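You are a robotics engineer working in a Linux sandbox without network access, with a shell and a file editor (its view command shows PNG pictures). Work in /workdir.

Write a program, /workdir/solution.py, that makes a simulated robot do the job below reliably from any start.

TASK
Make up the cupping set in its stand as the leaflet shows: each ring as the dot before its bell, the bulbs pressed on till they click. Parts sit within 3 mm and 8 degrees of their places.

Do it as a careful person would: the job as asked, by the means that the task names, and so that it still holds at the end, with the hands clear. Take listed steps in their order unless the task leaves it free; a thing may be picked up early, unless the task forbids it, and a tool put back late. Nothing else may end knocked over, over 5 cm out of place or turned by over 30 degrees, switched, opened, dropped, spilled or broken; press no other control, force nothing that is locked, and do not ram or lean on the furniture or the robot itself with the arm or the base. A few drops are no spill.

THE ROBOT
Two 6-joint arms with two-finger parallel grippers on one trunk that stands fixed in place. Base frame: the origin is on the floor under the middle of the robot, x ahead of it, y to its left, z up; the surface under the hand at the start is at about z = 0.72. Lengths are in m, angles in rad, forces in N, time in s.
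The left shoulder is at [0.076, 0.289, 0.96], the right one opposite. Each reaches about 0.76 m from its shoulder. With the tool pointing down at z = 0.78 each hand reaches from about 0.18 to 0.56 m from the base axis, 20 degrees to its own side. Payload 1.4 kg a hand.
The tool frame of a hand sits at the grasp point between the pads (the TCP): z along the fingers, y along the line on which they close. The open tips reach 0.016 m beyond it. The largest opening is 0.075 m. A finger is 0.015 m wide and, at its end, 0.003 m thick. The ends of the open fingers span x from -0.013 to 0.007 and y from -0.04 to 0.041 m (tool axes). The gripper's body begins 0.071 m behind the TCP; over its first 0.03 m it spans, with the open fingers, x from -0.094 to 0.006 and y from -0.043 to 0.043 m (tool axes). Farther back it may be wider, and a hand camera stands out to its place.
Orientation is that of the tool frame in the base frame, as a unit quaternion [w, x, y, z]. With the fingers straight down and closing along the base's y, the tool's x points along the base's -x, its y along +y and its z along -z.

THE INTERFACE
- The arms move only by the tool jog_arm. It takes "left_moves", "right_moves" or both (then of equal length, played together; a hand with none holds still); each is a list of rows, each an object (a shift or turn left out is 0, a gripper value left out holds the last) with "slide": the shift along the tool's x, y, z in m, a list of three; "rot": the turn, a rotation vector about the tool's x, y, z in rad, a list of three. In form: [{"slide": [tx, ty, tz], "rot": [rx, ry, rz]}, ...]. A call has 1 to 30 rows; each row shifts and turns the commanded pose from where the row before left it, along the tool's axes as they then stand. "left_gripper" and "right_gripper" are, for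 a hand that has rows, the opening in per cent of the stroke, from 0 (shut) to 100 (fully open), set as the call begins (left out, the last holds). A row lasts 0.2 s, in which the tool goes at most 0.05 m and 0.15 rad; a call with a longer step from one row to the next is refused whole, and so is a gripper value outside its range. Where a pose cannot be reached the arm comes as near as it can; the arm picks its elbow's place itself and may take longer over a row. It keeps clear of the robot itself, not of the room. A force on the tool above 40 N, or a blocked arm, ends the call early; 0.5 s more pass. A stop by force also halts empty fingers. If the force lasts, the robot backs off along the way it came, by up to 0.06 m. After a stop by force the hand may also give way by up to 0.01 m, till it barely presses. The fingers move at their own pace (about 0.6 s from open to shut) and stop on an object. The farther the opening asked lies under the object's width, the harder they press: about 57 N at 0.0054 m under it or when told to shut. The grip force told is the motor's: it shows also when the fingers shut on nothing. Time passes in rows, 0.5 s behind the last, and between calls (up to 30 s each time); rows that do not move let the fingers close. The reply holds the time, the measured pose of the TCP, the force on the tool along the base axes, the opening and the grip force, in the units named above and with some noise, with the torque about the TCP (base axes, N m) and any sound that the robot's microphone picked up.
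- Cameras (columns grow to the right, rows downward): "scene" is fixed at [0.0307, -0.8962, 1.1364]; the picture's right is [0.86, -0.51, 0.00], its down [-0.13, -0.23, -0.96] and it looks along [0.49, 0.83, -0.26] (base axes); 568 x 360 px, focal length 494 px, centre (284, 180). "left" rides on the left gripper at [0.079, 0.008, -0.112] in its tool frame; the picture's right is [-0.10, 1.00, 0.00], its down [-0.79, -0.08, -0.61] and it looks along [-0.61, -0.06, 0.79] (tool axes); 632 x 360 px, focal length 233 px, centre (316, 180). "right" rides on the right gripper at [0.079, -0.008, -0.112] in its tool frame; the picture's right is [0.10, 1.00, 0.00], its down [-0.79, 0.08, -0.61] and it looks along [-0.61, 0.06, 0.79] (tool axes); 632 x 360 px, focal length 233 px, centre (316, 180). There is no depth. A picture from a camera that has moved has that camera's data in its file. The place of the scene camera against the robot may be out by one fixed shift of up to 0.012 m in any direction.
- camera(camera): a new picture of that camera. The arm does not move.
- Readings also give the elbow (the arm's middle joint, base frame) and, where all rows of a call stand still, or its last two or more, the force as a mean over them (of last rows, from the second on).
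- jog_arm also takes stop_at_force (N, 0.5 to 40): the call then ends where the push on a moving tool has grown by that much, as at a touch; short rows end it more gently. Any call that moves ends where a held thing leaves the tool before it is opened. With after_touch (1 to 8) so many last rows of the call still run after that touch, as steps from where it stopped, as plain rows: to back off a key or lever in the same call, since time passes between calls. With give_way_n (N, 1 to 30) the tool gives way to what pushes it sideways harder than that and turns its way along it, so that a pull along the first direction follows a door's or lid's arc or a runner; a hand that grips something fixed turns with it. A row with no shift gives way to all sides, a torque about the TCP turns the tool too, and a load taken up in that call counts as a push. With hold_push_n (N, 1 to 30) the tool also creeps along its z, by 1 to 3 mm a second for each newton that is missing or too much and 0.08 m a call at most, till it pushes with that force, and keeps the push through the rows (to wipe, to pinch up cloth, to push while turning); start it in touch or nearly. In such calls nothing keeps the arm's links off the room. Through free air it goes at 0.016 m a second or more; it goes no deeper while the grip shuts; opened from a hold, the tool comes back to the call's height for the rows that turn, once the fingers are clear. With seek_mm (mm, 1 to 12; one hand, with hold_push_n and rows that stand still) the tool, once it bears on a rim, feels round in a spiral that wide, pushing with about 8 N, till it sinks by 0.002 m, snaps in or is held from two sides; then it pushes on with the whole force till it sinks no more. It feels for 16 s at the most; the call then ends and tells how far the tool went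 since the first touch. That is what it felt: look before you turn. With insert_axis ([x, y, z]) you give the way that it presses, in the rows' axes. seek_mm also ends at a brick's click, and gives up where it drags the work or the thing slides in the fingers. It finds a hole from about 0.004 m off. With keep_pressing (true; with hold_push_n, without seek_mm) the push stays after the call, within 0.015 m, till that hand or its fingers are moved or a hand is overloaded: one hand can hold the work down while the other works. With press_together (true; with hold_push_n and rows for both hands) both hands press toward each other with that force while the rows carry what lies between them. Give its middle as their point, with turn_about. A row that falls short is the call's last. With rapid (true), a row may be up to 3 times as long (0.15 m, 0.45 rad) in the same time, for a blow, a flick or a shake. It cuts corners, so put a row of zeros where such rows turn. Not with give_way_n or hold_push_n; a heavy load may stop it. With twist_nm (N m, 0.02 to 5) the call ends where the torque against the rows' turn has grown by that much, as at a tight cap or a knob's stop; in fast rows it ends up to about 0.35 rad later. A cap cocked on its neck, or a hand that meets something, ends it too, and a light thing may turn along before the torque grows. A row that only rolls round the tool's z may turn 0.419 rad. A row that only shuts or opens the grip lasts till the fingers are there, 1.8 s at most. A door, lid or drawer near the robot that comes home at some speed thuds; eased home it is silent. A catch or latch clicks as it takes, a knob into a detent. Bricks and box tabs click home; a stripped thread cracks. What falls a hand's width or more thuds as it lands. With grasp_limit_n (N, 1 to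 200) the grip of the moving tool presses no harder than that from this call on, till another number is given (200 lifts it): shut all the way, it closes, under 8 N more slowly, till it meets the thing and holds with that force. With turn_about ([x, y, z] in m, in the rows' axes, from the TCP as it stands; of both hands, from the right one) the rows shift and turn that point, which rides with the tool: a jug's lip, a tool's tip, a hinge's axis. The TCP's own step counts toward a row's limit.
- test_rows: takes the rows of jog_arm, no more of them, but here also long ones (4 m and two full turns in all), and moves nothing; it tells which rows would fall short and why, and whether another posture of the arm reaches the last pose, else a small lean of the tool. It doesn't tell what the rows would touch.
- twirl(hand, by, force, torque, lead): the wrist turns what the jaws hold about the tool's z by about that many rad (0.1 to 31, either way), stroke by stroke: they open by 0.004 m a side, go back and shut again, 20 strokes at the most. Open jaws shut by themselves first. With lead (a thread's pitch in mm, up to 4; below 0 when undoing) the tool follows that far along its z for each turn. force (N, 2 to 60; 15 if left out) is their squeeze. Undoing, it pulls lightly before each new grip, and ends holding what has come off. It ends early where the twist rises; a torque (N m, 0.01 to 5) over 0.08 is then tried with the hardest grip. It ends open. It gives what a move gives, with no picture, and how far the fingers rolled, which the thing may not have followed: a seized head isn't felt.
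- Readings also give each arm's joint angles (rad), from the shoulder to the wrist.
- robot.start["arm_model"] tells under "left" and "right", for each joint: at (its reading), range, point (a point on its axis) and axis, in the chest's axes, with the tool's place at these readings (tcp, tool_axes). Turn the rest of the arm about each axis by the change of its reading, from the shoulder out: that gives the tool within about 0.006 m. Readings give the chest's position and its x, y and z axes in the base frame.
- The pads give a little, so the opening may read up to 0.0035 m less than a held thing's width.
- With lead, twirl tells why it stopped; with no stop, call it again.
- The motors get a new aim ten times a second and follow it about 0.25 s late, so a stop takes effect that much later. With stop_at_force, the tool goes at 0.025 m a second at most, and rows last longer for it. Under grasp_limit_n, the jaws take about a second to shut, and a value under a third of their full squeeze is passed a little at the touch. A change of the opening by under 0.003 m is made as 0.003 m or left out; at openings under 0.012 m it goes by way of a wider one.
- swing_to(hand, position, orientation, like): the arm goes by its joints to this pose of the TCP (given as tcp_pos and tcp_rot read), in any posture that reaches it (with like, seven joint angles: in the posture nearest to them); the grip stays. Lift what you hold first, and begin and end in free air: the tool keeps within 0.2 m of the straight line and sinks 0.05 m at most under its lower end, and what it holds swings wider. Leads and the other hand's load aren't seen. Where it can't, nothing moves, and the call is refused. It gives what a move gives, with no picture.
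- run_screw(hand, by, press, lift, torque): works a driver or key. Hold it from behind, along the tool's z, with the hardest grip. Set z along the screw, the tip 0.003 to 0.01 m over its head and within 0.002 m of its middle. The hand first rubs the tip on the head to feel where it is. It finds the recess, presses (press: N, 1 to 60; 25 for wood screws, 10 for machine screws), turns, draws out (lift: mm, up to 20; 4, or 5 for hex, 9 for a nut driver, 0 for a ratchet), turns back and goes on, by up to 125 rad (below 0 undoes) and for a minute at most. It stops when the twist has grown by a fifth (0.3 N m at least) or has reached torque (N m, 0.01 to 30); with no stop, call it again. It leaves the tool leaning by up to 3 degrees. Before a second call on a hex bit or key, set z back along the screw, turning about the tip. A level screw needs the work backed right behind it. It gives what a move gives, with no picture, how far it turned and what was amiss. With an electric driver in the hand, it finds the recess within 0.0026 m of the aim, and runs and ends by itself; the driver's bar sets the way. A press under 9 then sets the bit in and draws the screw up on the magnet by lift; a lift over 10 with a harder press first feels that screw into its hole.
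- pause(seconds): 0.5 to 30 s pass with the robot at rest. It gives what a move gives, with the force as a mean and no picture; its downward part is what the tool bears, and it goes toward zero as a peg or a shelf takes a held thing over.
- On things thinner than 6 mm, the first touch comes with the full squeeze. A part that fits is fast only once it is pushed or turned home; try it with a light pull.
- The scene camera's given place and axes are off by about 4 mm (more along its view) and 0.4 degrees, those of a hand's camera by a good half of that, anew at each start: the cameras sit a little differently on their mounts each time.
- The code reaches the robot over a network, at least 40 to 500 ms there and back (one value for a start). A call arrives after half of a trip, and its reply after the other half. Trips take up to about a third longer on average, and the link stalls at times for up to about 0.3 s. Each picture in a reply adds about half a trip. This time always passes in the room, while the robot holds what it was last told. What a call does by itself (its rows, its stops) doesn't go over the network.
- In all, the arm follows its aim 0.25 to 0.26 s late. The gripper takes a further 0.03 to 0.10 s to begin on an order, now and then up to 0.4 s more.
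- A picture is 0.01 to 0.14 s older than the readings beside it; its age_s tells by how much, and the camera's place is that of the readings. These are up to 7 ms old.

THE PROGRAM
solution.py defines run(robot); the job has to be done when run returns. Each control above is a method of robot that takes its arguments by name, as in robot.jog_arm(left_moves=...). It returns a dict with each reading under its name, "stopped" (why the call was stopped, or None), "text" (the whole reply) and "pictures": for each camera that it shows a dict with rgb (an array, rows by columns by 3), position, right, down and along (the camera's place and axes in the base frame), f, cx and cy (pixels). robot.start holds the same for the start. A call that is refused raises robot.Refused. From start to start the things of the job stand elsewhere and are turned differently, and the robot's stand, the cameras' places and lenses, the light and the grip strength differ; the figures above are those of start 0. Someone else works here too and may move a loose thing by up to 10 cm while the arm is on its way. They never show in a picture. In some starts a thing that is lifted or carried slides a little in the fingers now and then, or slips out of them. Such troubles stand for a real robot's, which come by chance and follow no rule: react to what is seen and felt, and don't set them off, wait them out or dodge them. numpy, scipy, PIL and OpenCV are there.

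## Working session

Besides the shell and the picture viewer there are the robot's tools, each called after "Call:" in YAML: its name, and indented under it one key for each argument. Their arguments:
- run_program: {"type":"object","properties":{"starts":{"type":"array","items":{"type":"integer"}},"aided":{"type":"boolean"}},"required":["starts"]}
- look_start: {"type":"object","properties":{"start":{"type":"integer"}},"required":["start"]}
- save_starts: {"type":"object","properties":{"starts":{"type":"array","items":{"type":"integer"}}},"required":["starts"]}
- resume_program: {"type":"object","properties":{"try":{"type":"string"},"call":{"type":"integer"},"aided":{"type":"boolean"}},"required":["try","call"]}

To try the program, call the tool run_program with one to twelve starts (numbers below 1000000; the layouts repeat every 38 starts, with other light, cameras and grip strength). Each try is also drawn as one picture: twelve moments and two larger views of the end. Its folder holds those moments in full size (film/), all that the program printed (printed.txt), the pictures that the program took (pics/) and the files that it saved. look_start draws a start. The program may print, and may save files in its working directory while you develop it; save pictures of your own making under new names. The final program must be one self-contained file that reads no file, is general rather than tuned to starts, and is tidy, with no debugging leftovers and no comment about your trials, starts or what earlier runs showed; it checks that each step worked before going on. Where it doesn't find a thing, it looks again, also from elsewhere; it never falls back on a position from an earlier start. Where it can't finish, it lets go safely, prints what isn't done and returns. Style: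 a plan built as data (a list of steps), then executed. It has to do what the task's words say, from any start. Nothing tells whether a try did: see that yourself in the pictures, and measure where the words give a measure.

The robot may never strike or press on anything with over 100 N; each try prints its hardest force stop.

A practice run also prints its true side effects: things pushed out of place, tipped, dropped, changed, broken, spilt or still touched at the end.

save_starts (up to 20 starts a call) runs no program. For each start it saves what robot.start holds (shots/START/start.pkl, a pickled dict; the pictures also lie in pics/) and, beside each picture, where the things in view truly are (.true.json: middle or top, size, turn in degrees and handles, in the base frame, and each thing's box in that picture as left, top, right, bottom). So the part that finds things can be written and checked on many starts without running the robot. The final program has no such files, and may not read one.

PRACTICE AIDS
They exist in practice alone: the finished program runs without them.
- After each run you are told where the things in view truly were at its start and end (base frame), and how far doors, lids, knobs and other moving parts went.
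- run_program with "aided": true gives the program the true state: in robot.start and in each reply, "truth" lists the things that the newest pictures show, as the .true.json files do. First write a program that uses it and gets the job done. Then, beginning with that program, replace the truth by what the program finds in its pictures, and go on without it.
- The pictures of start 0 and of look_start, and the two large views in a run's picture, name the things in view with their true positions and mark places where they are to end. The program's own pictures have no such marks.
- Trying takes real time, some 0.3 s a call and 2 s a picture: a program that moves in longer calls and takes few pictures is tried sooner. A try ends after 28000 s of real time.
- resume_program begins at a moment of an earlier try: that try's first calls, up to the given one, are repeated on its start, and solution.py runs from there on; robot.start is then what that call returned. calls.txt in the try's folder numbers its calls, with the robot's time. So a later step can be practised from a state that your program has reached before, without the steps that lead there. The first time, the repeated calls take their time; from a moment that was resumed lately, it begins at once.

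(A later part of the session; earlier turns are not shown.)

Call:
run_program:
  starts: [0,1]
  aided: true

```text
start 0: the program ran to its end; ended at 866 s after 603 calls; force stops 0; side effects: none; picture: runs/018_start0/film.png
truly, at the start (base frame, m): tiny cupping bell middle [0.49, 0.116, 0.759], turned -70.0 degrees; size ring middle [0.355, 0.016, 0.731], turned 131.0 degrees; small cupping bell middle [0.547, 0.14, 0.759], turned -90.0 degrees; size ring middle [0.311, -0.097, 0.725], turned 90.0 degrees; medium cupping bell middle [0.555, -0.26, 0.759], turned -90.0 degrees; size ring middle [0.296, -0.037, 0.725], turned 108.0 degrees; large cupping bell middle [0.478, -0.26, 0.759], turned -90.0 degrees; size ring middle [0.295, -0.159, 0.725], turned 162.0 degrees; glide oil bottle middle [0.613, -0.173, 0.771], turned -79.0 degrees; jade mushroom middle [0.623, 0.072, 0.753], turned -147.0 degrees; suction bulb middle [0.406, 0.238, 0.736], turned -102.0 degrees; suction bulb middle [0.37, 0.091, 0.744], turned 2.0 degrees; suction bulb middle [0.417, -0.241, 0.744], turned 77.0 degrees; suction bulb middle [0.411, -0.343, 0.736], turned -145.0 degrees; cupping stand middle [0.51, -0.06, 0.74], turned -90.0 degrees; parts board middle [0.515, -0.06, 0.73], turned -90.0 degrees
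truly, at the end (base frame, m): tiny cupping bell middle [0.487, 0.047, 0.775], turned -72.0 degrees; size ring middle [0.355, 0.016, 0.731], turned 132.0 degrees; small cupping bell middle [0.291, 0.139, 0.751], turned -105.0 degrees; size ring middle [0.311, -0.097, 0.725], turned 90.0 degrees; medium cupping bell middle [0.49, -0.08, 0.78], turned -110.0 degrees; size ring middle [0.296, -0.037, 0.725], turned 108.0 degrees; large cupping bell middle [0.489, -0.156, 0.775], turned -75.0 degrees; size ring middle [0.295, -0.159, 0.725], turned 162.0 degrees; glide oil bottle middle [0.554, 0.01, 0.779], turned -57.0 degrees; jade mushroom middle [0.554, -0.12, 0.761], turned -156.0 degrees; suction bulb middle [0.406, 0.238, 0.736], turned -102.0 degrees; suction bulb middle [0.371, 0.097, 0.744], turned 52.0 degrees; suction bulb middle [0.423, -0.241, 0.744], turned 27.0 degrees; suction bulb middle [0.411, -0.343, 0.736], turned -145.0 degrees; yellow toner plug middle [0.392, -0.384, 0.726], turned 90.0 degrees; purple toner plug middle [0.392, -0.427, 0.726], turned 90.0 degrees
setback: the medium bell doesn't go in
setback: the tiny bell doesn't go in
setback: the small bell doesn't go in
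not done: the small bell in its seat
not done: the yellow ring on the tiny bell
not done: the green ring on the small bell
not done: the blue ring on the medium bell
not done: the purple ring on the large bell
not done: a bulb on the tiny bell
not done: a bulb on the small bell
not done: a bulb on the medium bell
not done: a bulb on the large bell

start 1: the program ran to its end; ended at 1370 s after 782 calls; force stops 0; side effects: none; picture: runs/018_start1/film.png
truly, at the start (base frame, m): tiny cupping bell middle [0.479, 0.261, 0.759], turned 134.0 degrees; size ring middle [0.309, 0.346, 0.725], turned -172.0 degrees; small cupping bell middle [0.651, 0.233, 0.759], turned 157.0 degrees; size ring middle [0.312, 0.071, 0.725], turned 20.0 degrees; medium cupping bell middle [0.615, -0.094, 0.759], turned -85.0 degrees; size ring middle [0.316, -0.088, 0.725], turned -29.0 degrees; large cupping bell middle [0.478, -0.11, 0.759], turned -90.0 degrees; size ring middle [0.398, 0.015, 0.735], turned -162.0 degrees; glide oil bottle middle [0.632, -0.029, 0.771], turned 38.0 degrees; jade mushroom middle [0.622, 0.122, 0.753], turned 100.0 degrees; suction bulb middle [0.422, 0.333, 0.744], turned -172.0 degrees; suction bulb middle [0.301, 0.184, 0.736], turned -148.0 degrees; suction bulb middle [0.439, -0.2, 0.736], turned -172.0 degrees; suction bulb middle [0.402, -0.125, 0.751], turned -90.0 degrees; cupping stand middle [0.51, 0.09, 0.74], turned -90.0 degrees; yellow toner plug middle [0.392, -0.234, 0.726], turned 90.0 degrees
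truly, at the end (base frame, m): tiny cupping bell middle [0.314, -0.079, 0.751], turned 70.0 degrees; size ring middle [0.314, -0.079, 0.764], turned 107.0 degrees; small cupping bell middle [0.487, 0.136, 0.775], turned 165.0 degrees; size ring middle [0.487, 0.136, 0.788], turned -1.0 degrees; medium cupping bell middle [0.487, 0.068, 0.775], turned -59.0 degrees; size ring middle [0.487, 0.067, 0.789], turned -127.0 degrees; large cupping bell middle [0.523, -0.122, 0.759], turned -90.0 degrees; size ring middle [0.523, -0.122, 0.773], turned 165.0 degrees; glide oil bottle middle [0.553, 0.16, 0.779], turned 53.0 degrees; jade mushroom middle [0.553, 0.029, 0.761], turned 85.0 degrees; suction bulb middle [0.43, 0.419, 0.739], turned -99.0 degrees; suction bulb middle [0.314, -0.079, 0.794], turned 122.0 degrees; suction bulb middle [0.439, -0.2, 0.736], turned -172.0 degrees; suction bulb middle [0.523, -0.122, 0.802], turned -96.0 degrees; blue toner plug middle [0.392, -0.404, 0.726], turned 90.0 degrees; green toner plug middle [0.392, -0.447, 0.726], turned 90.0 degrees
setback: the oil bottle isn't where it was
setback: the bulb doesn't go in
setback: stopped in row 7 (left hand): the arm was blocked; the commanded pose is now the measured one
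not done: a bulb on the tiny bell
not done: a bulb on the small bell
not done: a bulb on the medium bell
not done: a bulb on the large bell
```

```bash
cd /workdir && cut -c1-190 runs/018_start0/out.txt | sed -n 1,175p
```

```text
32 86s   stock oil bottle at [ 102.8 -113.7   51. ] t0 err [-0.2 -0.7 -0. ] true t0 0.26
32 86s   stock mushroom at [114.2 132.8  33. ] t0 err [ 1.2  0.8 -0. ] true t0 0.53
32 86s   stock tiny bell at [-20.7 176.3  39. ] t0 err [-0.7  0.3 -0. ] true t0 0.57
32 86s   stock small bell at [ 36.6 200.5  39. ] t0 err [-0.4  0.5 -0. ] true t0 0.63
32 86s   stock medium bell at [  44.2 -200.5   39. ] t0 err [-0.8 -0.5  0. ] true t0 0.63
32 86s   stock large bell at [ -32.9 -200.6   39. ] t0 err [-0.9 -0.6  0. ] true t0 0.68
32 86s   stock yellow ring at [-155.2   76.5   11.1] t35 err [-0.2  0.5  0.1] true t33 0.84
32 86s   stock green ring at [-199.5  -37.5    5. ] t0 err [-0.5 -0.5  0. ] true t0 0.77
32 86s   stock blue ring at [-215.    23.4    5. ] t0 err [-1.   0.4  0. ] true t0 0.68
32 86s   stock purple ring at [-215.2  -99.2    6.7] t8 err [-0.2 -0.2  1.7] true t0 0.62
32 86s   stock bulb at [ -93.3 -181.3   24.8] t77 err [-0.3 -0.3  0.8] true t75 0.91
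32 86s   stock bulb at [-140.   151.8   24.8] t73 err [0.  0.8 0.8] true t75 0.88
32 86s   stock bulb at [-104.5  298.9   17.5] t84 err [-0.5  0.9  1.5] true t75 0.74
32 86s   stock bulb at [ -99.3 -284.1   17.2] t72 err [-0.3 -1.1  1.2] true t75 0.69
32 86s ===== oil bottle right grip 48 30/-20 30/-30 to [44. 70.] cost 0.8 cpu 19
34 106s   stand now [0.7 0.3] 0.0
34 106s refit oil bottle at [ 104.7 -112.8   51. ] t0 err [ 1.7  0.2 -0. ] true t0 18/42 0.41 1.0 
36 108s refit oil bottle at [ 104.9 -112.5   51. ] t0 err [ 1.9  0.5 -0. ] true t0 41/83 0.48 2.0 
39 110s refit oil bottle at [ 104.7 -112.6   51. ] t0 err [ 1.7  0.4 -0. ] true t0 45/114 0.53 2.8 
42 114s shut 0.031 0.0326 21.6 [25.1 -0.2 45.2] [-28.8  -0.1 -49.5]
43 114s held oil bottle at [ 104.7 -112.5   50.5] t0 err [ 1.7  0.5 -0.5] true t0 3/26 0.22 0.6 hand [3.4 0.  8. ] [-28.7  -0.3 -49.6]
45 116s held oil bottle at [ 100.2 -113.4   77.2] t1 err [2.2 0.6 0.2] true t1 12/26 0.39 0.6 hand [3.  0.  7.5] [-28.4  -0.4 -49.8]
47 119s held oil bottle at [ 45.5  67.1 103.4] t0 err [ 2.5  1.1 -0.6] true t1 13/26 0.36 0.6 hand [3.1 0.  7.9] [-27.8  -0.3 -50.1]
50 121s held oil bottle at [45.  68.1 81.7] t0 err [ 2.   1.1 -1.3] true t2 15/26 0.32 0.6 hand [3.4 0.  8.4] [-27.8  -0.3 -50.1]
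54 124s   hover [ 0.7 -0.7 -3.6]
55 126s   down 0.0106 [ -1.9  -2.1 -16.3]
56 127s   down 0.0073 [ -1.3  -1.8 -11.6]
57 129s   down 0.0026 [-0.9 -1.7 -7.5]
58 130s   down -0.0015 [-1.2 -1.8 -4.7]
59 130s   bears [-2.  -1.3 -4.7]
62 132s held oil bottle at [45.  70.7 72.2] t0 err [ 2.   1.7 -2.8] true t1 19/26 0.32 0.6 hand [3.2 0.  8.2] [-27.6  -0.2 -50.2]
66 136s   hover [-1.7 -0.7 -5. ]
67 138s   down 0.0007 [-1.7 -0.9 -4.3]
68 139s   down -0.003 [-1.6 -1.2 -0.7]
69 139s   bears [-1.9 -1.4 -1.2]
72 142s placed oil bottle at [45.1 70.7 58.3] t1 err [ 1.1  0.7 -0.7] true t0 10/16 0.49 0.4 
73 143s ===== mushroom left grip 39 50/-13 50/-30 to [ 44. -60.] cost 1.8 cpu 25
76 158s refit mushroom at [114.6 131.8  33. ] t0 err [ 1.6 -0.2 -0. ] true t0 34/52 0.67 0.6 
78 160s refit mushroom at [114.9 131.6  33. ] t0 err [ 1.9 -0.4 -0. ] true t0 66/137 0.79 1.6 
81 162s refit mushroom at [114.8 131.6  33. ] t0 err [ 1.8 -0.4 -0. ] true t0 64/137 0.79 1.6 
83 165s shut 0.0364 0.0376 21.8 [30.7  0.3 28. ] [-44.    0.  -36.7]
84 165s held mushroom at [114.9 131.   33.3] t0 err [ 1.9 -1.   0.3] true t1 0/66 0.00 0.8 hand [11.5 -0.  12. ] [-44.    0.  -36.7]
86 166s held mushroom at [109.9 132.8  58.7] t1 err [ 1.9 -1.2  0.7] true t2 32/66 0.52 0.8 hand [11.5 -0.  12.4] [-43.5   0.  -37.3]
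88 170s held mushroom at [ 43.3 -58.1  83.9] t0 err [ 2.3 -2.1 -0.1] true t2 35/66 0.50 0.8 hand [11.6 -0.  12.8] [-43.1   0.1 -37.7]
91 172s held mushroom at [ 43.8 -60.9  64.4] t0 err [ 2.8 -2.9 -0.6] true t2 27/66 0.46 0.8 hand [11.7 -0.  12.9] [-43.1   0.1 -37.7]
95 175s   hover [ 0.4 -0.1 -3.6]
96 177s   down 0.0096 [ -0.8   0.7 -14.1]
97 178s   down 0.0051 [ -2.6   2.1 -12.8]
98 178s   bears [ -2.8   2.8 -13.7]
101 181s held mushroom at [ 45.8 -60.5  67.1] t0 err [ 2.8 -2.5  0.1] true t2 32/66 0.47 0.8 hand [11.4 -0.  12.9] [-43.    0.2 -37.9]
104 184s   hover [-0.4 -0.5 -4.5]
105 185s   down 0.0092 [ -2.4   1.3 -14.2]
106 187s   down 0.0052 [ -3.4   1.7 -14.3]
107 187s   bears [ -3.5   2.6 -14.3]
110 189s held mushroom at [ 45.9 -60.7  64.9] t0 err [ 2.9 -2.7 -0.1] true t3 35/66 0.49 0.8 hand [11.3 -0.  13. ] [-42.8   0.3 -38.1]
112 191s   hover [ 0.3  0.3 -5.1]
113 193s   down 0.0105 [ -1.9   2.2 -13.6]
114 194s   down 0.0046 [-2.   1.9 -5. ]
115 196s   down -0.003 [-1.7  2.   1.3]
116 196s   bears [-1.4  2.7  1.2]
119 199s   stand now [1.2 1. ] -0.5
119 199s placed mushroom at [ 46.4 -61.   40. ] t4 err [ 2.4 -1.  -1. ] true t0 34/59 0.55 0.7 
120 200s ===== large bell right grip 15 0/-11 0/-27 to [-22. -96.] cost 0.7 cpu 30
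123 214s   stand now [-0.4 -0. ] 0.0
123 214s refit large bell at [ -33.4 -200.    39. ] t0 err [-1.4 -0.   0. ] true t0 29/66 0.42 1.0 
125 215s refit large bell at [ -33.2 -200.3   39. ] t0 err [-1.2 -0.3  0. ] true t0 78/144 0.46 2.0 
128 217s refit large bell at [ -32.5 -200.2   39. ] t0 err [-0.5 -0.2 -0. ] true t0 61/212 0.44 2.8 
133 223s shut 0.0529 0.054 16.3 [ 0.1  0.5 25.9] [  0.2  -0.1 -57.3]
134 223s held large bell at [ -32.9 -200.8   38.4] t0 err [-0.9 -0.8 -0.6] true t0 22/61 0.16 0.7 hand [ 0.1 -0.  -5.2] [  0.1  -0.  -57.3]
136 225s held large bell at [ -34.9 -201.1   68.2] t1 err [-0.9 -0.1  1.2] true t0 40/61 0.19 0.7 hand [ 0.1 -0.  -6.4] [ -0.8  -0.  -57.3]
138 228s held large bell at [-23.7 -95.1  96.3] t0 err [-0.7 -0.1  1.3] true t1 26/62 0.14 0.7 hand [ 0.1 -0.1 -6.6] [ -1.3  -0.  -57.3]
141 230s held large bell at [-21.3 -95.1  74.2] t0 err [-0.3 -0.1  0.2] true t2 13/60 0.03 0.7 hand [ 0.1 -0.1 -6.3] [ -1.3  -0.  -57.3]
142 231s   hover [-0.2 -0.7 -4.8]
143 233s   down 0.0028 [ 0.1 -0.3 -3.1]
144 234s   down -0.003 [ 0.5 -0.2  0.2]
145 234s   bears [ 0.4 -0.2 -0.3]
148 237s placed large bell at [-21.3 -96.1  54.1] t1 err [-0.3 -0.1 -0.9] true t0 29/51 0.48 0.6 
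149 239s ===== medium bell right grip 15 5/-33 5/-31 to [-22. -21.] cost 0.7 cpu 34
151 246s refit medium bell at [  44.5 -201.    39. ] t0 err [-0.5 -1.   0. ] true t0 31/63 0.47 1.0 
153 248s   stand now [-0.5  0.8] -0.1
153 248s refit medium bell at [  44.6 -200.8   39. ] t0 err [-0.4 -0.8  0. ] true t0 57/138 0.52 2.0 
156 250s refit medium bell at [  44.5 -200.6   39. ] t0 err [-0.5 -0.6  0. ] true t0 104/222 0.52 2.9 
158 253s shut 0.0451 0.046 16.4 [ 0.   0.6 23.6] [ -4.8   0.2 -57.1]
159 253s held medium bell at [  45.1 -201.6   38.6] t0 err [-0.9 -1.6 -2.4] true t0 14/58 0.39 0.6 hand [-2.7  0.  -7.5] [ -4.7   0.1 -57.1]
161 255s held medium bell at [  44.5 -201.7   71.1] t1 err [-0.5 -1.7  0.1] true t0 17/56 0.38 0.6 hand [ -3.    0.  -10.2] [ -4.6  -0.2 -57.1]
163 261s held medium bell at [-22.5 -20.8  96.4] t1 err [-1.5  0.2  1.4] true t1 35/57 0.28 0.6 hand [ -3.3   0.  -11.3] [ -5.   -0.1 -57.1]
166 263s   stand now [-0.4  0.5] 0.1
166 263s held medium bell at [-21.7 -19.5  73.6] t0 err [-1.7 -0.5  1.6] true t0 27/57 0.23 0.6 hand [ -3.3   0.  -11.4] [ -5.2  -0.  -57.1]
169 265s   hover [ 0.6 -0.4 -2.9]
170 267s   down 0.0009 [ 0.3 -0.  -5.5]
171 268s   down -0.003 [ 0.4  0.1 -5. ]
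172 268s   bears [ 0.6  0.  -5.4]
175 271s held medium bell at [-24.7 -21.2  64.7] t1 err [-1.7 -0.2  0.7] true t1 19/57 0.29 0.6 hand [ -3.2   0.1 -11.3] [ -5.6  -0.1 -57. ]
179 274s   hover [-0.9 -0.9 -5.4]
180 276s   down 0.0018 [-1.8 -0.7 -7.2]
181 277s   down -0.0018 [-1.7 -0.7 -6.9]
182 277s   bears [-1.4 -0.1 -7.2]
185 280s held medium bell at [-19.  -20.2  75.3] t0 err [-2.  -0.2  1.3] true t1 30/57 0.27 0.6 hand [ -3.2   0.1 -11.4] [ -5.6  -0.  -57. ]
189 283s   hover [ 0.   1.3 -3.3]
190 285s   down 0.0013 [-0.2 -0.1 -7.7]
191 285s   bears [-0.2  0.1 -7.4]
194 288s held medium bell at [-25.9 -22.1  67.5] t1 err [-0.9 -0.1  0.5] true t0 24/57 0.30 0.6 hand [ -3.1   0.  -11.2] [ -5.8  -0.  -57. ]
198 291s   hover [-0.9 -2.1 -6.2]
199 293s   down 0.0042 [-0.8 -1.4 -8.3]
200 294s   down -0.0007 [-1.3 -0.9 -4.7]
201 295s   down -0.003 [-1.6 -0.8 -4.3]
202 295s   bears [-0.8 -0.4 -5.2]
205 297s held medium bell at [-21.8 -20.1  71.3] t1 err [-1.8 -0.1  1.3] true t1 28/57 0.21 0.6 hand [ -3.2   0.1 -11.3] [ -5.5  -0.  -57. ]
209 301s   hover [ 0.3  0.5 -4.4]
210 303s   down 0.0006 [-1.7 -1.3 -7.6]
211 303s   bears [-2.1 -0.3 -7.4]
214 305s held medium bell at [-24.5 -19.4  68.1] t1 err [-1.5 -0.4  1.1] true t0 19/57 0.23 0.6 hand [ -3.1   0.1 -11.2] [ -5.4   0.  -57. ]
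217 308s   hover [ 0.5 -0.4 -4.1]
218 309s   down 0.0021 [-1.8 -0.4 -7.1]
219 310s   down -0.0019 [-2.  -0.4 -7. ]
220 310s   bears [-1.7 -0.8 -7.3]
223 313s held medium bell at [-14.6 -19.1  76.9] t1 err [-1.6 -0.1  0.9] true t2 28/57 0.27 0.6 hand [ -3.1   0.1 -11.4] [ -5.4  -0.  -57. ]
227 317s   hover [ 0.2  0.4 -2.9]
228 319s   down 0.0009 [ 0.4  0.4 -7. ]
229 319s   bears [-0.   0.9 -7.4]
232 321s held medium bell at [-28.6 -21.2  68.1] t1 err [-1.6 -0.2  1.1] true t1 24/57 0.28 0.6 hand [ -3.2   0.  -11.4] [ -5.4  -0.1 -57. ]
235 324s   hover [-0.6 -0.2 -5.2]
236 326s   down 0.0032 [-1.4 -0.5 -7.3]
237 327s   down -0.0017 [-1.7 -0.6 -5.4]
238 327s   bears [-1.3 -0.7 -5.4]
239 328s SETBACK the medium bell doesn't go in
243 338s held medium bell at [-179.5 -179.3   61.4] t1 err [-1.5 -1.3  1.4] true t1 26/56 0.21 0.6 hand [ -3.2   0.1 -11.2] [ -4.9  -0.2 -57.1]
246 340s held medium bell at [-179.7 -179.9   40.6] t0 err [-1.7 -0.9  1.6] true t1 15/57 0.20 0.6 hand [ -3.2   0.1 -11.2] [ -5.   -0.3 -57.1]
247 341s   hover [-0.1 -0.2 -5.9]
248 342s   down -0.003 [-0.2 -0.2 -0.6]
249 342s   bears [-1.2 -0.1 -0.4]
252 346s placed medium bell at [-178.2 -179.1   30.2] t2 err [-0.2 -1.1 -0.8] true t0 35/81 0.24 1.0 
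279 413s   stock tiny bell at [-20.9 176.5  39. ] t0 err [-0.9  0.5 -0. ] true t0 0.59
279 413s   stock small bell at [ 36.3 200.7  39. ] t0 err [-0.7  0.7  0. ] true t0 0.60
279 413s   stock medium bell at [-179.3 -178.8   31. ] t0 err [-1.3 -0.8 -0. ] true t1 0.58
279 413s   stock yellow ring at [-155.6   76.3   10.8] t34 err [-0.6  0.3 -0.2] true t32 0.79
279 413s   stock green ring at [-199.4  -37.3    5. ] t0 err [-0.4 -0.3  0. ] true t0 0.77
279 413s   stock blue ring at [-214.6   22.6    6.8] t9 err [-0.6 -0.4  1.8] true t0 0.61
279 413s   stock purple ring at [-215.5  -99.2    7.3] t12 err [-0.5 -0.2  2.3] true t0 0.54
279 413s   stock bulb at [-139.5  157.8   24.5] t74 err [-0.5  0.8  0.5] true t74 0.82
279 413s   stock bulb at [ -87.3 -181.7   24.4] t74 err [-0.3 -0.7  0.4] true t74 0.78
279 413s   stock bulb at [ -99.2 -284.1   16.7] t74 err [-0.2 -1.1  0.7] true t75 0.76
279 413s   stock bulb at [-104.3  298.2   17.8] t87 err [-0.3  0.2  1.8] true t75 0.70
279 413s ===== medium bell right grip 15 5/40 5/-31 to [-22. -21.] cost 0.7 cpu 48
282 433s refit medium bell at [-178.8 -178.6   27.5] t16 err [-0.8 -0.6 -3.5] true t0 38/57 0.54 1.0 
282 433s ===== medium bell right grip 15 21/57 5/-31 to [-22. -21.] cost 0.8 cpu 51
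284 438s refit medium bell at [-178.8 -179.    27.2] t20 err [-0.8 -1.  -3.8] true t0 59/66 0.44 1.0 
286 440s refit medium bell at [-179.5 -179.3   28.5] t20 err [-1.5 -1.3 -2.5] true t0 91/148 0.45 2.0 
289 442s refit medium bell at [-179.3 -179.4   28.7] t21 err [-1.3 -1.4 -2.3] true t0 150/233 0.45 2.9 
291 445s shut 0.045 0.046 16.2 [ 0.1 -0.8 26.1] [ -4.8   0.3 -57.1]
292 445s held medium bell at [-179.  -179.5   28.6] t21 err [-1.  -1.5 -2.4] true t0 34/60 0.28 0.7 hand [-2.7  0.1 -4.9] [ -4.7   0.2 -57.1]
294 447s held medium bell at [-182.1 -180.3   61.2] t20 err [-1.1 -1.3 -1.8] true t0 27/60 0.34 0.7 hand [-2.8  0.1 -5.1] [ -4.7   0.2 -57.1]
297 457s held medium bell at [-23.  -19.1  95.9] t0 err [-2.  -1.1 -2.1] true t21 24/60 0.35 0.7 hand [-2.6  0.1 -5.1] [ -4.6   0.2 -57.1]
300 459s   stand now [-0.4  0. ] 0.0
300 459s held medium bell at [-23.7 -19.8  73.6] t0 err [-1.7 -0.8 -1.4] true t21 29/57 0.30 0.6 hand [-2.8  0.1 -5.5] [ -4.4   0.2 -57.1]
303 462s   hover [ 0.1 -0.2 -1.7]
304 463s   down -0.0003 [-0.   0.6 -3.7]
305 464s   down -0.003 [-0.2  0.7 -3.4]
306 464s   bears [-0.3  1.  -3.6]
309 467s held medium bell at [-23.7 -23.   65.3] t1 err [-2.7 -1.  -1.7] true t22 24/60 0.41 0.7 hand [-2.7  0.1 -5.1] [ -4.4   0.2 -57.1]
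313 470s   hover [-1.5 -1.3 -6. ]
314 472s   down 0.0006 [-1.5 -1.8 -4.1]
315 473s   down -0.003 [-2.1 -2.6 -3.1]
316 473s   bears [-2.  -2.  -2.8]
319 476s placed medium bell at [-21.2 -20.   57.3] t1 err [-1.2  0.  -2.7] true t17 36/52 0.49 0.7 
320 478s ===== tiny bell left grip 15 10/-18 10/-35 to [-22. 108.] cost 0.8 cpu 54
323 489s   stand now [-0.8  0.5] -0.1
323 489s refit tiny bell at [-20.8 176.9  39. ] t0 err [-0.8  0.9  0. ] true t0 23/47 0.47 1.0 
325 490s refit tiny bell at [-20.9 177.   39. ] t0 err [-0.9  1.   0. ] true t0 56/110 0.52 2.0 
328 492s refit tiny bell at [-21.1 177.1  39. ] t0 err [-1.1  1.1  0. ] true t0 96/191 0.54 3.0 
330 496s shut 0.029 0.03 17.1 [ 2.5 -0.1 23.7] [ -9.6  -0.2 -56.5]
331 496s held tiny bell at [-21.4 176.9  39.1] t0 err [-1.4  0.9 -0.9] true t0 11/45 0.43 0.5 hand [-2.9 -0.  -6.9] [ -9.6  -0.1 -56.5]
333 497s held tiny bell at [-21.3 176.9  72.6] t1 err [-1.3  0.9  0.6] true t1 30/44 0.39 0.5 hand [-3.3 -0.  -8.5] [-10.3  -0.2 -56.4]
335 501s held tiny bell at [-20.9 107.6  95.2] t0 err [-1.9  1.6  1.2] true t1 23/44 0.32 0.5 hand [-3.3 -0.  -8.5] [-10.5  -0.3 -56.3]
338 503s held tiny bell at [-21.  107.6  71.8] t0 err [-2.   1.6 -0.2] true t1 16/44 0.22 0.5 hand [-3.  -0.  -7.9] [-10.5  -0.4 -56.3]
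```

View /workdir/runs/018_start1/film.png

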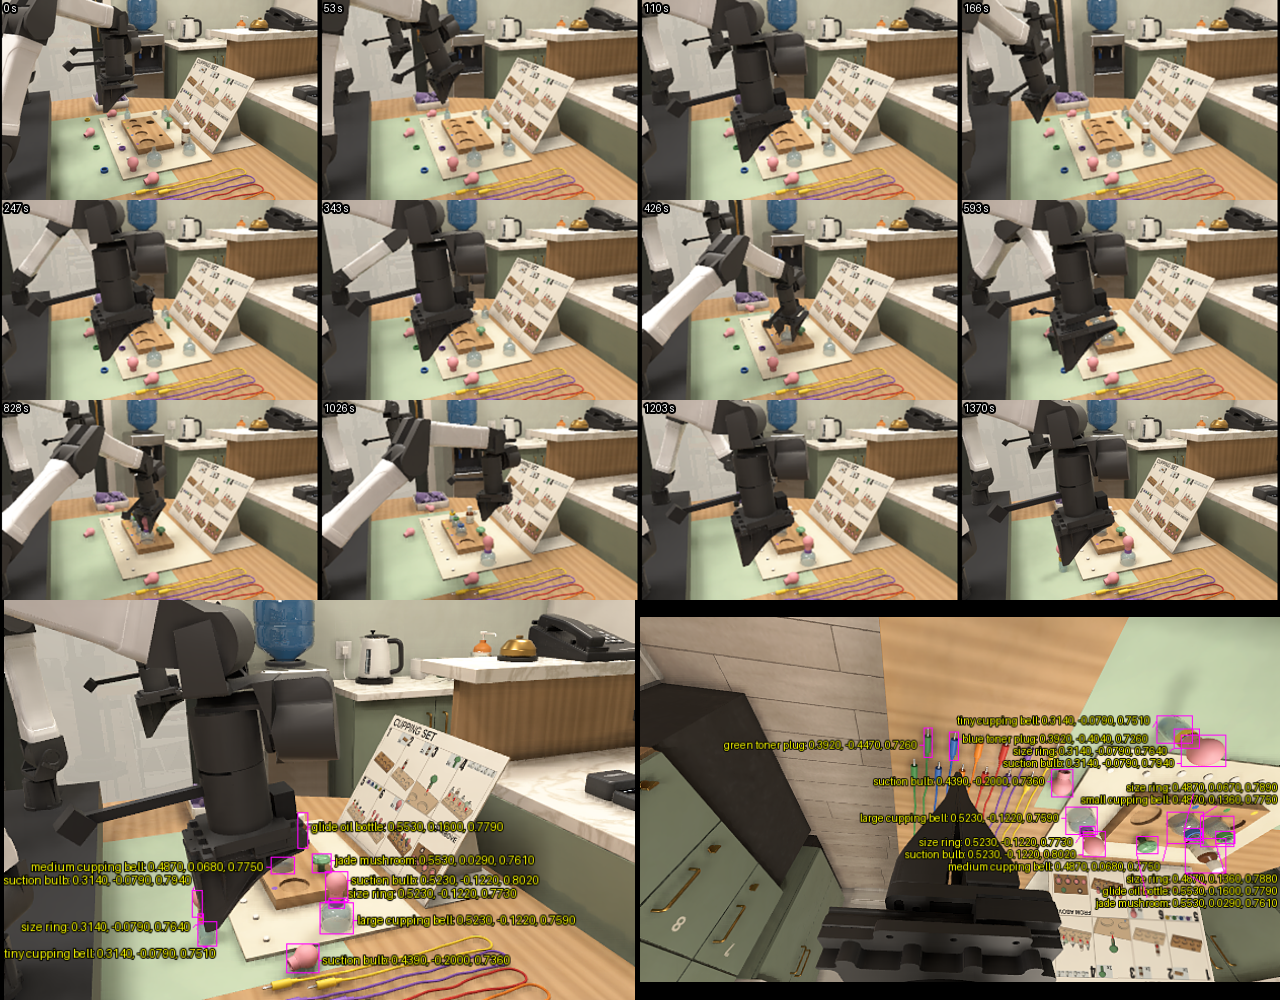

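```bash
cd /workdir && grep -n "=====\|SETBACK\|call\|STAND\|placed\|bears\|CRASH\|Error\|not fitted" runs/018_start1/out.txt | cut -c1-170 | head -120
```

```text
21:32 89s ===== oil bottle left grip 48 15/-34 15/-34 to [44. 70.] cost 0.4 cpu 19
23:35 115s SETBACK the oil bottle isn't where it was
44:64 190s ===== oil bottle left grip 48 50/-36 50/22 to [44. 70.] cost 1.9 cpu 35
45:67 215s   stand not fitted 0 10
47:69 217s   stand not fitted 25 29
61:91 245s   bears [-4.1  1.1 -1.3]
62:94 249s placed oil bottle at [44.9 70.  58. ] t0 err [ 1.9 -1.  -1. ] true t0 12/15 0.51 0.4 
63:95 251s ===== mushroom left grip 39 35/-27 35/-14 to [ 44. -60.] cost 1.0 cpu 40
78:125 289s   bears [-0.7  0.6 -0.8]
79:128 293s placed mushroom at [ 44.4 -60.5  41.1] t1 err [ 0.4 -0.5  0.1] true t0 26/51 0.60 0.7 
80:129 294s ===== tiny bell left grip 15 0/-17 0/-26 to [-22. 108.] cost 0.7 cpu 43
94:153 326s   bears [-1.3  0.6 -6. ]
99:160 334s   bears [-1.  -0.2 -5.9]
104:169 343s   bears [-2.5 -0.  -6.8]
109:177 352s   bears [-2.1  0.3 -1.5]
110:180 355s placed tiny bell at [-22.1 108.3  55.7] t1 err [-0.1  0.3  0.7] true t0 22/39 0.50 0.7 
111:181 357s ===== large bell right grip 15 15/-1 15/-29 to [-22. -96.] cost 0.9 cpu 47
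123:205 392s   bears [-1.2 -1.4 -7.1]
128:214 401s   bears [-1.7 -0.7 -7.1]
133:222 410s   bears [-1.1  0.1 -7.2]
137:229 417s   bears [ -3.5  -2.2 -10.4]
141:238 426s   bears [-0.8 -0.8 -7.4]
145:247 435s   bears [-2.2 -1.  -7.7]
150:254 443s   bears [-1.8 -1.  -8.1]
156:264 454s   bears [-1.8 -2.4 -2.3]
157:267 457s placed large bell at [-23.1 -95.8  55.1] t2 err [-1.1 -0.8  0.1] true t0 26/54 0.46 0.6 
158:268 459s ===== medium bell right grip 15 30/-31 30/-19 to [-22. -21.] cost 1.4 cpu 50
172:291 487s   bears [-1.6 -1.6 -0.1]
173:294 490s placed medium bell at [-22.  -21.1  54.7] t0 err [ 0.  -0.1 -0.3] true t0 18/52 0.49 0.6 
174:295 492s ===== small bell left grip 15 35/-26 35/23 to [-22.  47.] cost 1.7 cpu 51
187:322 532s   bears [-1.5  0.2  0.8]
188:325 536s placed small bell at [-21.5  46.9  54.4] t1 err [ 0.5 -0.1 -0.6] true t0 23/62 0.48 0.7 
189:326 538s ===== yellow ring left grip 5 0/38 0/-30 to [-22. 108.] cost 1.4 cpu 55
204:351 575s   bears [-0.1 -0.3  3.7]
205:354 579s placed yellow ring at [-23.7 108.3  70.5] t2 err [-1.7  0.3  2.5] true t1 38/52 0.62 1.0 
206:355 580s ===== green ring left grip 5 0/13 0/-34 to [-22.  47.] cost 1.7 cpu 58
222:380 616s   bears [1.  0.1 2.1]
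223:383 619s placed green ring at [-23.3  48.2  70.4] t1 err [-0.3  1.2  2.4] true t1 28/50 0.53 1.0 
224:384 621s ===== blue ring left grip 5 0/-34 0/-33 to [-22. -21.] cost 2.3 cpu 60
239:409 662s   bears [-2.5  0.1 -6.4]
244:419 672s   bears [-1.1  1.2 -3.6]
249:429 681s   bears [ 0.2 -0.5  0.6]
250:432 685s placed blue ring at [-22.6 -20.9  70.4] t2 err [0.4 1.1 1.4] true t0 32/51 0.61 1.0 
251:433 687s ===== purple ring right grip 5 4/-23 15/-32 to [-22. -96.] cost 2.4 cpu 63
266:463 730s   bears [ 0.  -0.5  0.6]
267:466 733s placed purple ring at [-22.8 -95.7  69.9] t1 err [-0.8 -0.7  0.9] true t0 41/49 0.65 1.0 
268:467 735s ===== bulb right grip 29 20/28 20/-24 to [-22. -96.] cost 0.5 cpu 70
282:490 772s   bears [-0.5 -1.7  0.6]
286:494 780s   call heard: snap
296:505 798s   bears [0.6 1.  2.4]
308:522 826s   bears [-1.   0.   1.8]
320:539 854s   bears [-1.8 -1.3 -2.2]
333:556 883s   bears [-0.2 -0.8  0.5]
342:568 906s   STAND truly [-1.  0.] -90.0
346:574 912s   bears [-0.6  0.2  2.3]
355:586 936s   STAND truly [-1. -1.] -90.0
359:589 939s   bears [-0.3 -0.2  1.4]
372:604 965s   bears [-1.4 -0.8 -1.7]
381:614 988s SETBACK the bulb doesn't go in
388:626 1001s   bears [ -1.9  -2.2 -21.6]
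389:629 1005s placed bulb at [  -0.  -220.    31.5] t0 err [-13.   -8.  -50.5] true t0 0/54 -0.06 1.0 
407:682 1143s ===== bulb left grip 29 25/17 50/41 to [-22. 108.] cost 1.3 cpu 81
420:706 1188s   bears [-2.7  1.2  0. ]
426:712 1201s   call heard: snap
429:714 1206s   call stopped in row 7 (left hand): the arm was blocked; the commanded pose is now the measured one
430:714 1206s SETBACK stopped in row 7 (left hand): the arm was blocked; the commanded pose is now the measured one
435:726 1224s   bears [ 12.4   9.7 -50.1]
436:729 1228s placed bulb at [-180.  -160.    23.5] t0 err [ 16.    9.  -50.5] true t0 0/56 -0.02 1.0 
449:772 1344s   call left hand out of reach, approached as far as the arm can: row 13 (row 13: the arm would meet the robot's body; short by 0.013 m and 0.052 rad)
```

```bash
cd /workdir && sed -n '189,222p;268,300p;407,436p' runs/018_start1/out.txt | cut -c1-175; sed -n '21,23p' runs/018_start1/out.txt
```

```text
326 538s ===== yellow ring left grip 5 0/38 0/-30 to [-22. 108.] cost 1.4 cpu 55
328 545s refit yellow ring at [-200.2  257.3    5. ] t0 err [0.8 1.3 0. ] true t0 35/41 0.77 1.0 
330 547s refit yellow ring at [-200.   257.4    5. ] t0 err [1.  1.4 0. ] true t0 80/92 0.87 2.0 
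333 550s refit yellow ring at [-200.   257.3    5. ] t0 err [1.  1.3 0. ] true t0 131/150 0.91 3.0 
335 554s shut 0.0244 0.0246 5.5 [ 0.1 -0.  17.2] [ -0.2  -0.  -57.3]
336 554s held yellow ring at [-199.7  257.9    5. ] t0 err [1.3 0.9 0. ] true t0 27/36 0.67 0.6 hand [ 0.1  0.  12.2] [ -0.   -0.  -57.3]
338 556s held yellow ring at [-203.9  256.    39.4] t1 err [ 0.1  1.  -0.6] true t0 30/35 0.67 0.6 hand [ 0.1  0.  12.6] [  0.8  -0.  -57.3]
340 562s   stand now [-0.9 -0.1] -0.1
340 562s held yellow ring at [-22.  108.6 122. ] t1 err [0.  0.6 0. ] true t1 31/35 0.67 0.6 hand [ 0.1 -0.  13.2] [  1.9  -0.  -57.3]
343 565s held yellow ring at [-21.5 107.3 103.5] t1 err [-0.5  0.3  0.5] true t2 30/36 0.67 0.6 hand [ 0.1 -0.  13.2] [  2.3   0.  -57.3]
346 569s   hover [ 0.3  0.2 -2.7]
347 570s   down 0.0137 [  0.8   0.2 -13.6]
348 572s   down 0.0046 [-0.4  0.2 -6.8]
349 574s   down -0.0022 [ 0.2 -0.7  0.8]
350 575s   down -0.003 [-0.  -0.7  3.4]
351 575s   bears [-0.1 -0.3  3.7]
354 579s placed yellow ring at [-23.7 108.3  70.5] t2 err [-1.7  0.3  2.5] true t1 38/52 0.62 1.0 
355 580s ===== green ring left grip 5 0/13 0/-34 to [-22.  47.] cost 1.7 cpu 58
357 587s   stand now [-0.2 -0.3] -0.1
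357 587s refit green ring at [-197.7  -19.5    5. ] t0 err [ 0.3 -0.5  0. ] true t0 35/41 0.77 1.0 
359 589s refit green ring at [-197.7  -19.5    5. ] t0 err [ 0.3 -0.5  0. ] true t0 83/92 0.87 2.0 
362 592s refit green ring at [-197.6  -19.5    5. ] t0 err [ 0.4 -0.5  0. ] true t0 133/151 0.91 3.0 
365 596s shut 0.0238 0.0246 7.1 [-0.9  0.6 16.8] [  0.2  -0.  -57.3]
366 596s held green ring at [-197.9  -19.8    5.1] t0 err [ 0.1 -0.8  0.1] true t0 32/37 0.59 0.6 hand [-0.8 -0.  11.9] [  0.3   0.  -57.3]
368 598s held green ring at [-198.1  -19.5   36.3] t1 err [-0.1 -0.5 -0.7] true t0 30/37 0.67 0.6 hand [-0.8 -0.  12.7] [  1.2   0.1 -57.3]
370 604s held green ring at [-23.3  45.3 123.2] t0 err [-0.3  0.3 -0.8] true t1 7/37 0.46 0.6 hand [-0.8 -0.  13.9] [  1.    0.1 -57.3]
373 606s   stand now [-1.3  0.6] 0.1
373 606s held green ring at [-22.6  45.9 103.3] t0 err [-0.6 -0.1 -1.7] true t1 13/38 0.46 0.6 hand [-0.7 -0.  14.6] [  0.8   0.1 -57.3]
375 609s   hover [ 0.1  0.2 -2.5]
376 611s   down 0.0135 [  0.5  -0.3 -15.1]
377 612s   down 0.0061 [-0.8  0.3 -8.4]
378 614s   down -0.0006 [-0.3 -0.1 -1.5]
379 616s   down -0.003 [ 0.5 -0.5  1.9]
380 616s   bears [1.  0.1 2.1]
467 735s ===== bulb right grip 29 20/28 20/-24 to [-22. -96.] cost 0.5 cpu 70
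469 746s refit bulb at [-107.8 -215.2   31.5] t0 err [ 0.2 -0.2  0.5] true t0 46/51 0.77 1.0 
471 748s   stand now [-0.4 -0.4] -0.0
471 748s refit bulb at [-107.6 -215.3   31.5] t0 err [ 0.4 -0.3  0.5] true t0 56/59 0.77 1.0 
474 751s refit bulb at [-107.3 -214.9   31.5] t0 err [0.7 0.1 0.5] true t0 51/63 0.76 0.9 
477 756s shut 0.0347 0.036 16.1 [10.6 -0.5 30.9] [-19.6  -0.3 -53.8]
478 756s held bulb at [-107.7 -213.8   31.1] t0 err [ 1.3  0.2 -0.9] true t1 34/41 0.66 0.6 hand [2.6 0.  9. ] [-19.6  -0.  -53.8]
480 758s held bulb at [-110.7 -215.1   63.5] t1 err [ 1.3 -0.1 -0.5] true t1 35/42 0.65 0.6 hand [ 2.5 -0.   9. ] [-19.    0.2 -54. ]
482 763s held bulb at [-21.9 -98.5 143. ] t0 err [ 0.1  0.5 -1. ] true t0 39/41 0.66 0.6 hand [ 2.6 -0.   9.5] [-18.9   0.4 -54.1]
485 766s held bulb at [-23.4 -96.7 120.7] t0 err [ 0.6  0.3 -0.3] true t1 34/41 0.65 0.6 hand [ 2.6 -0.   9.5] [-19.    0.7 -54.1]
486 767s   hover [ 0.7 -0.1 -5.9]
487 769s   down 0.0079 [ 0.1 -1.9 -8.8]
488 771s   down -0.0002 [-0.  -1.6 -0.9]
489 772s   down -0.003 [-0.4 -1.6  0.9]
490 772s   bears [-0.5 -1.7  0.6]
491 774s   press 4 [ 0.1 -1.4  1.9] [0.2 0.1 4.1] [-0.1 -0.2 -0.3]
492 776s   press 8 [ 0.5 -1.2  3.2] [ 1.  -0.4  7.9] [-0.2 -0.3 -0.2]
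493 778s   press 12 [ 1.1 -0.4  4.5] [-1.  -1.4 12.2] [ 0.2 -0.7 -0.1]
494 780s   call heard: snap
494 780s   press 16 [1.8 0.1 6.5] [-0.7  1.  16.4] [ 0.2 -0.8 -0.1]
495 782s   press 20 [3.  1.1 8. ] [-0.8  0.4 20.2] [ 0.7 -1.4 -0.2]
496 784s   press 24 [ 4.6  2.7 11.1] [ 0.2  0.3 24.5] [ 0.9 -1.4  0.1]
497 786s   press 28 [ 6.9  3.7 16.6] [-1.4 -0.7 26.7] [ 1.2 -2.  -0. ]
498 788s   press 32 [13.7 11.  39.1] [ 0.1  2.1 24.1] [ 3.6 -3.6 -0. ]
502 795s   stand now [-0.9 -0.4] 0.1
502 795s held bulb at [-23.9 -97.5 103.1] t1 err [ -5.9  -3.5 -28.9] true t5 0/37 -0.01 0.5 hand [ 2.6 -0.   9.5] [-19.    0.7 -54.1]
503 797s   hover [ 0.4  0.5 -1.8]
504 798s   down -0.003 [0.7 0.9 2.3]
505 798s   bears [0.6 1.  2.4]
506 800s   press 4 [ 9.4  7.4 12.4] [-0.3 -0.1  0.1] [ 1.5 -1.9  0.2]
507 802s   press 8 [16.9 13.7 22.6] [1.  1.1 3.4] [ 2.9 -3.6  0.1]
508 804s   press 12 [17.1 14.4 23.8] [-1.  -1.3  4.6] [ 3.2 -3.8 -0. ]
509 806s   press 16 [17.3 14.3 25.4] [-1.9 -1.2  9.3] [ 3.6 -3.9 -0.1]
682 1143s ===== bulb left grip 29 25/17 50/41 to [-22. 108.] cost 1.3 cpu 81
685 1158s refit bulb at [-208.9   94.5   15.2] t77 err [ 0.1  0.5 -0.8] true t75 43/47 0.77 1.0 
687 1160s refit bulb at [-208.6   94.2   15.6] t75 err [ 0.4  0.2 -0.4] true t75 54/59 0.77 1.0 
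690 1162s refit bulb at [-208.3   94.5   15.6] t76 err [ 0.7  0.5 -0.4] true t75 63/73 0.77 1.0 
692 1167s shut 0.028 0.036 15.9 [22.8  0.  21.1] [-43.8  -0.1 -36.9]
693 1167s held bulb at [-208.2   94.9   15.4] t75 err [ 0.8  0.9 -0.6] true t76 13/40 0.45 0.5 hand [4.9 0.  6.1] [-43.8  -0.1 -36.9]
695 1169s held bulb at [-209.2   95.2   48.3] t75 err [ 0.8  1.2 -1.7] true t75 15/39 0.48 0.5 hand [4.3 0.  7.4] [-43.8  -0.1 -37. ]
698 1178s held bulb at [-24.2 108.5 144.5] t1 err [1.8 0.5 0.5] true t1 17/39 0.35 0.5 hand [4.3 0.  7.5] [-43.7  -0.2 -37.1]
701 1181s held bulb at [-22.4 107.4 121.4] t0 err [1.6 0.4 0.4] true t0 37/45 0.61 0.6 hand [ 4.3 -0.   7.3] [-43.7  -0.  -37. ]
702 1182s   hover [ 0.2  0.  -6. ]
703 1184s   down 0.008 [ 0.1  0.5 -8.6]
704 1186s   down -0.0004 [-3.5  1.5 -2.8]
705 1188s   down -0.003 [-2.4  1.5  0.6]
706 1188s   bears [-2.7  1.2  0. ]
707 1190s   press 4 [-1.9  1.2  1. ] [0.4 0.4 3.9] [-0.   0.2  0. ]
708 1192s   press 8 [-1.1  0.6  2.1] [1.  0.  7.3] [-0.1  0.1 -0.2]
709 1195s   press 12 [1.  0.4 4. ] [ 0.7  0.1 10.4] [-0.1  0.  -0.2]
710 1197s   press 16 [1.9 0.4 5.2] [ 0.   0.  16.3] [-0.2 -0.6 -0.2]
711 1199s   press 20 [4.4 0.2 8.4] [-0.6  0.8 20.2] [-0.1 -1.  -0.4]
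712 1201s   call heard: snap
712 1201s   press 24 [ 7.3 -0.4 13.9] [ 1.1  1.3 21.5] [-0.5 -1.8 -0.5]
713 1203s   press 28 [ 7.9 -0.5 15. ] [-0.7  0.  26.4] [-0.4 -1.8 -0.3]
714 1206s   call stopped in row 7 (left hand): the arm was blocked; the commanded pose is now the measured one
714 1206s SETBACK stopped in row 7 (left hand): the arm was blocked; the commanded pose is now the measured one
717 1212s held bulb at [-184.1 -172.2   74.5] t4 err [ 0.9 -1.2 -0.5] true t3 23/46 0.42 0.6 hand [ 4.6 -0.   7.7] [-43.8   0.  -37. ]
720 1215s held bulb at [-174.6 -189.8   75.2] t9 err [ 1.4 -2.8  0.2] true t14 27/47 0.40 0.6 hand [ 4.8 -0.   7.8] [-43.8  -0.1 -37. ]
724 1219s   hover [ -6.3  35.4 -51.4]
725 1224s   down 0.0424 [ 14.7  10.3 -51. ]
726 1224s   bears [ 12.4   9.7 -50.1]
729 1228s placed bulb at [-180.  -160.    23.5] t0 err [ 16.    9.  -50.5] true t0 0/56 -0.02 1.0 
32 89s ===== oil bottle left grip 48 15/-34 15/-34 to [44. 70.] cost 0.4 cpu 19
35 115s refit oil bottle at [42.9 70.1 75. ] t0 err [-79.1 189.1  24. ] true t0 9/33 0.15 1.0 
35 115s SETBACK the oil bottle isn't where it was
```

```bash
cd /workdir
rm -f tmp/a.png; python v.py 018_start0 151 175
```

```text
(no output)
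```

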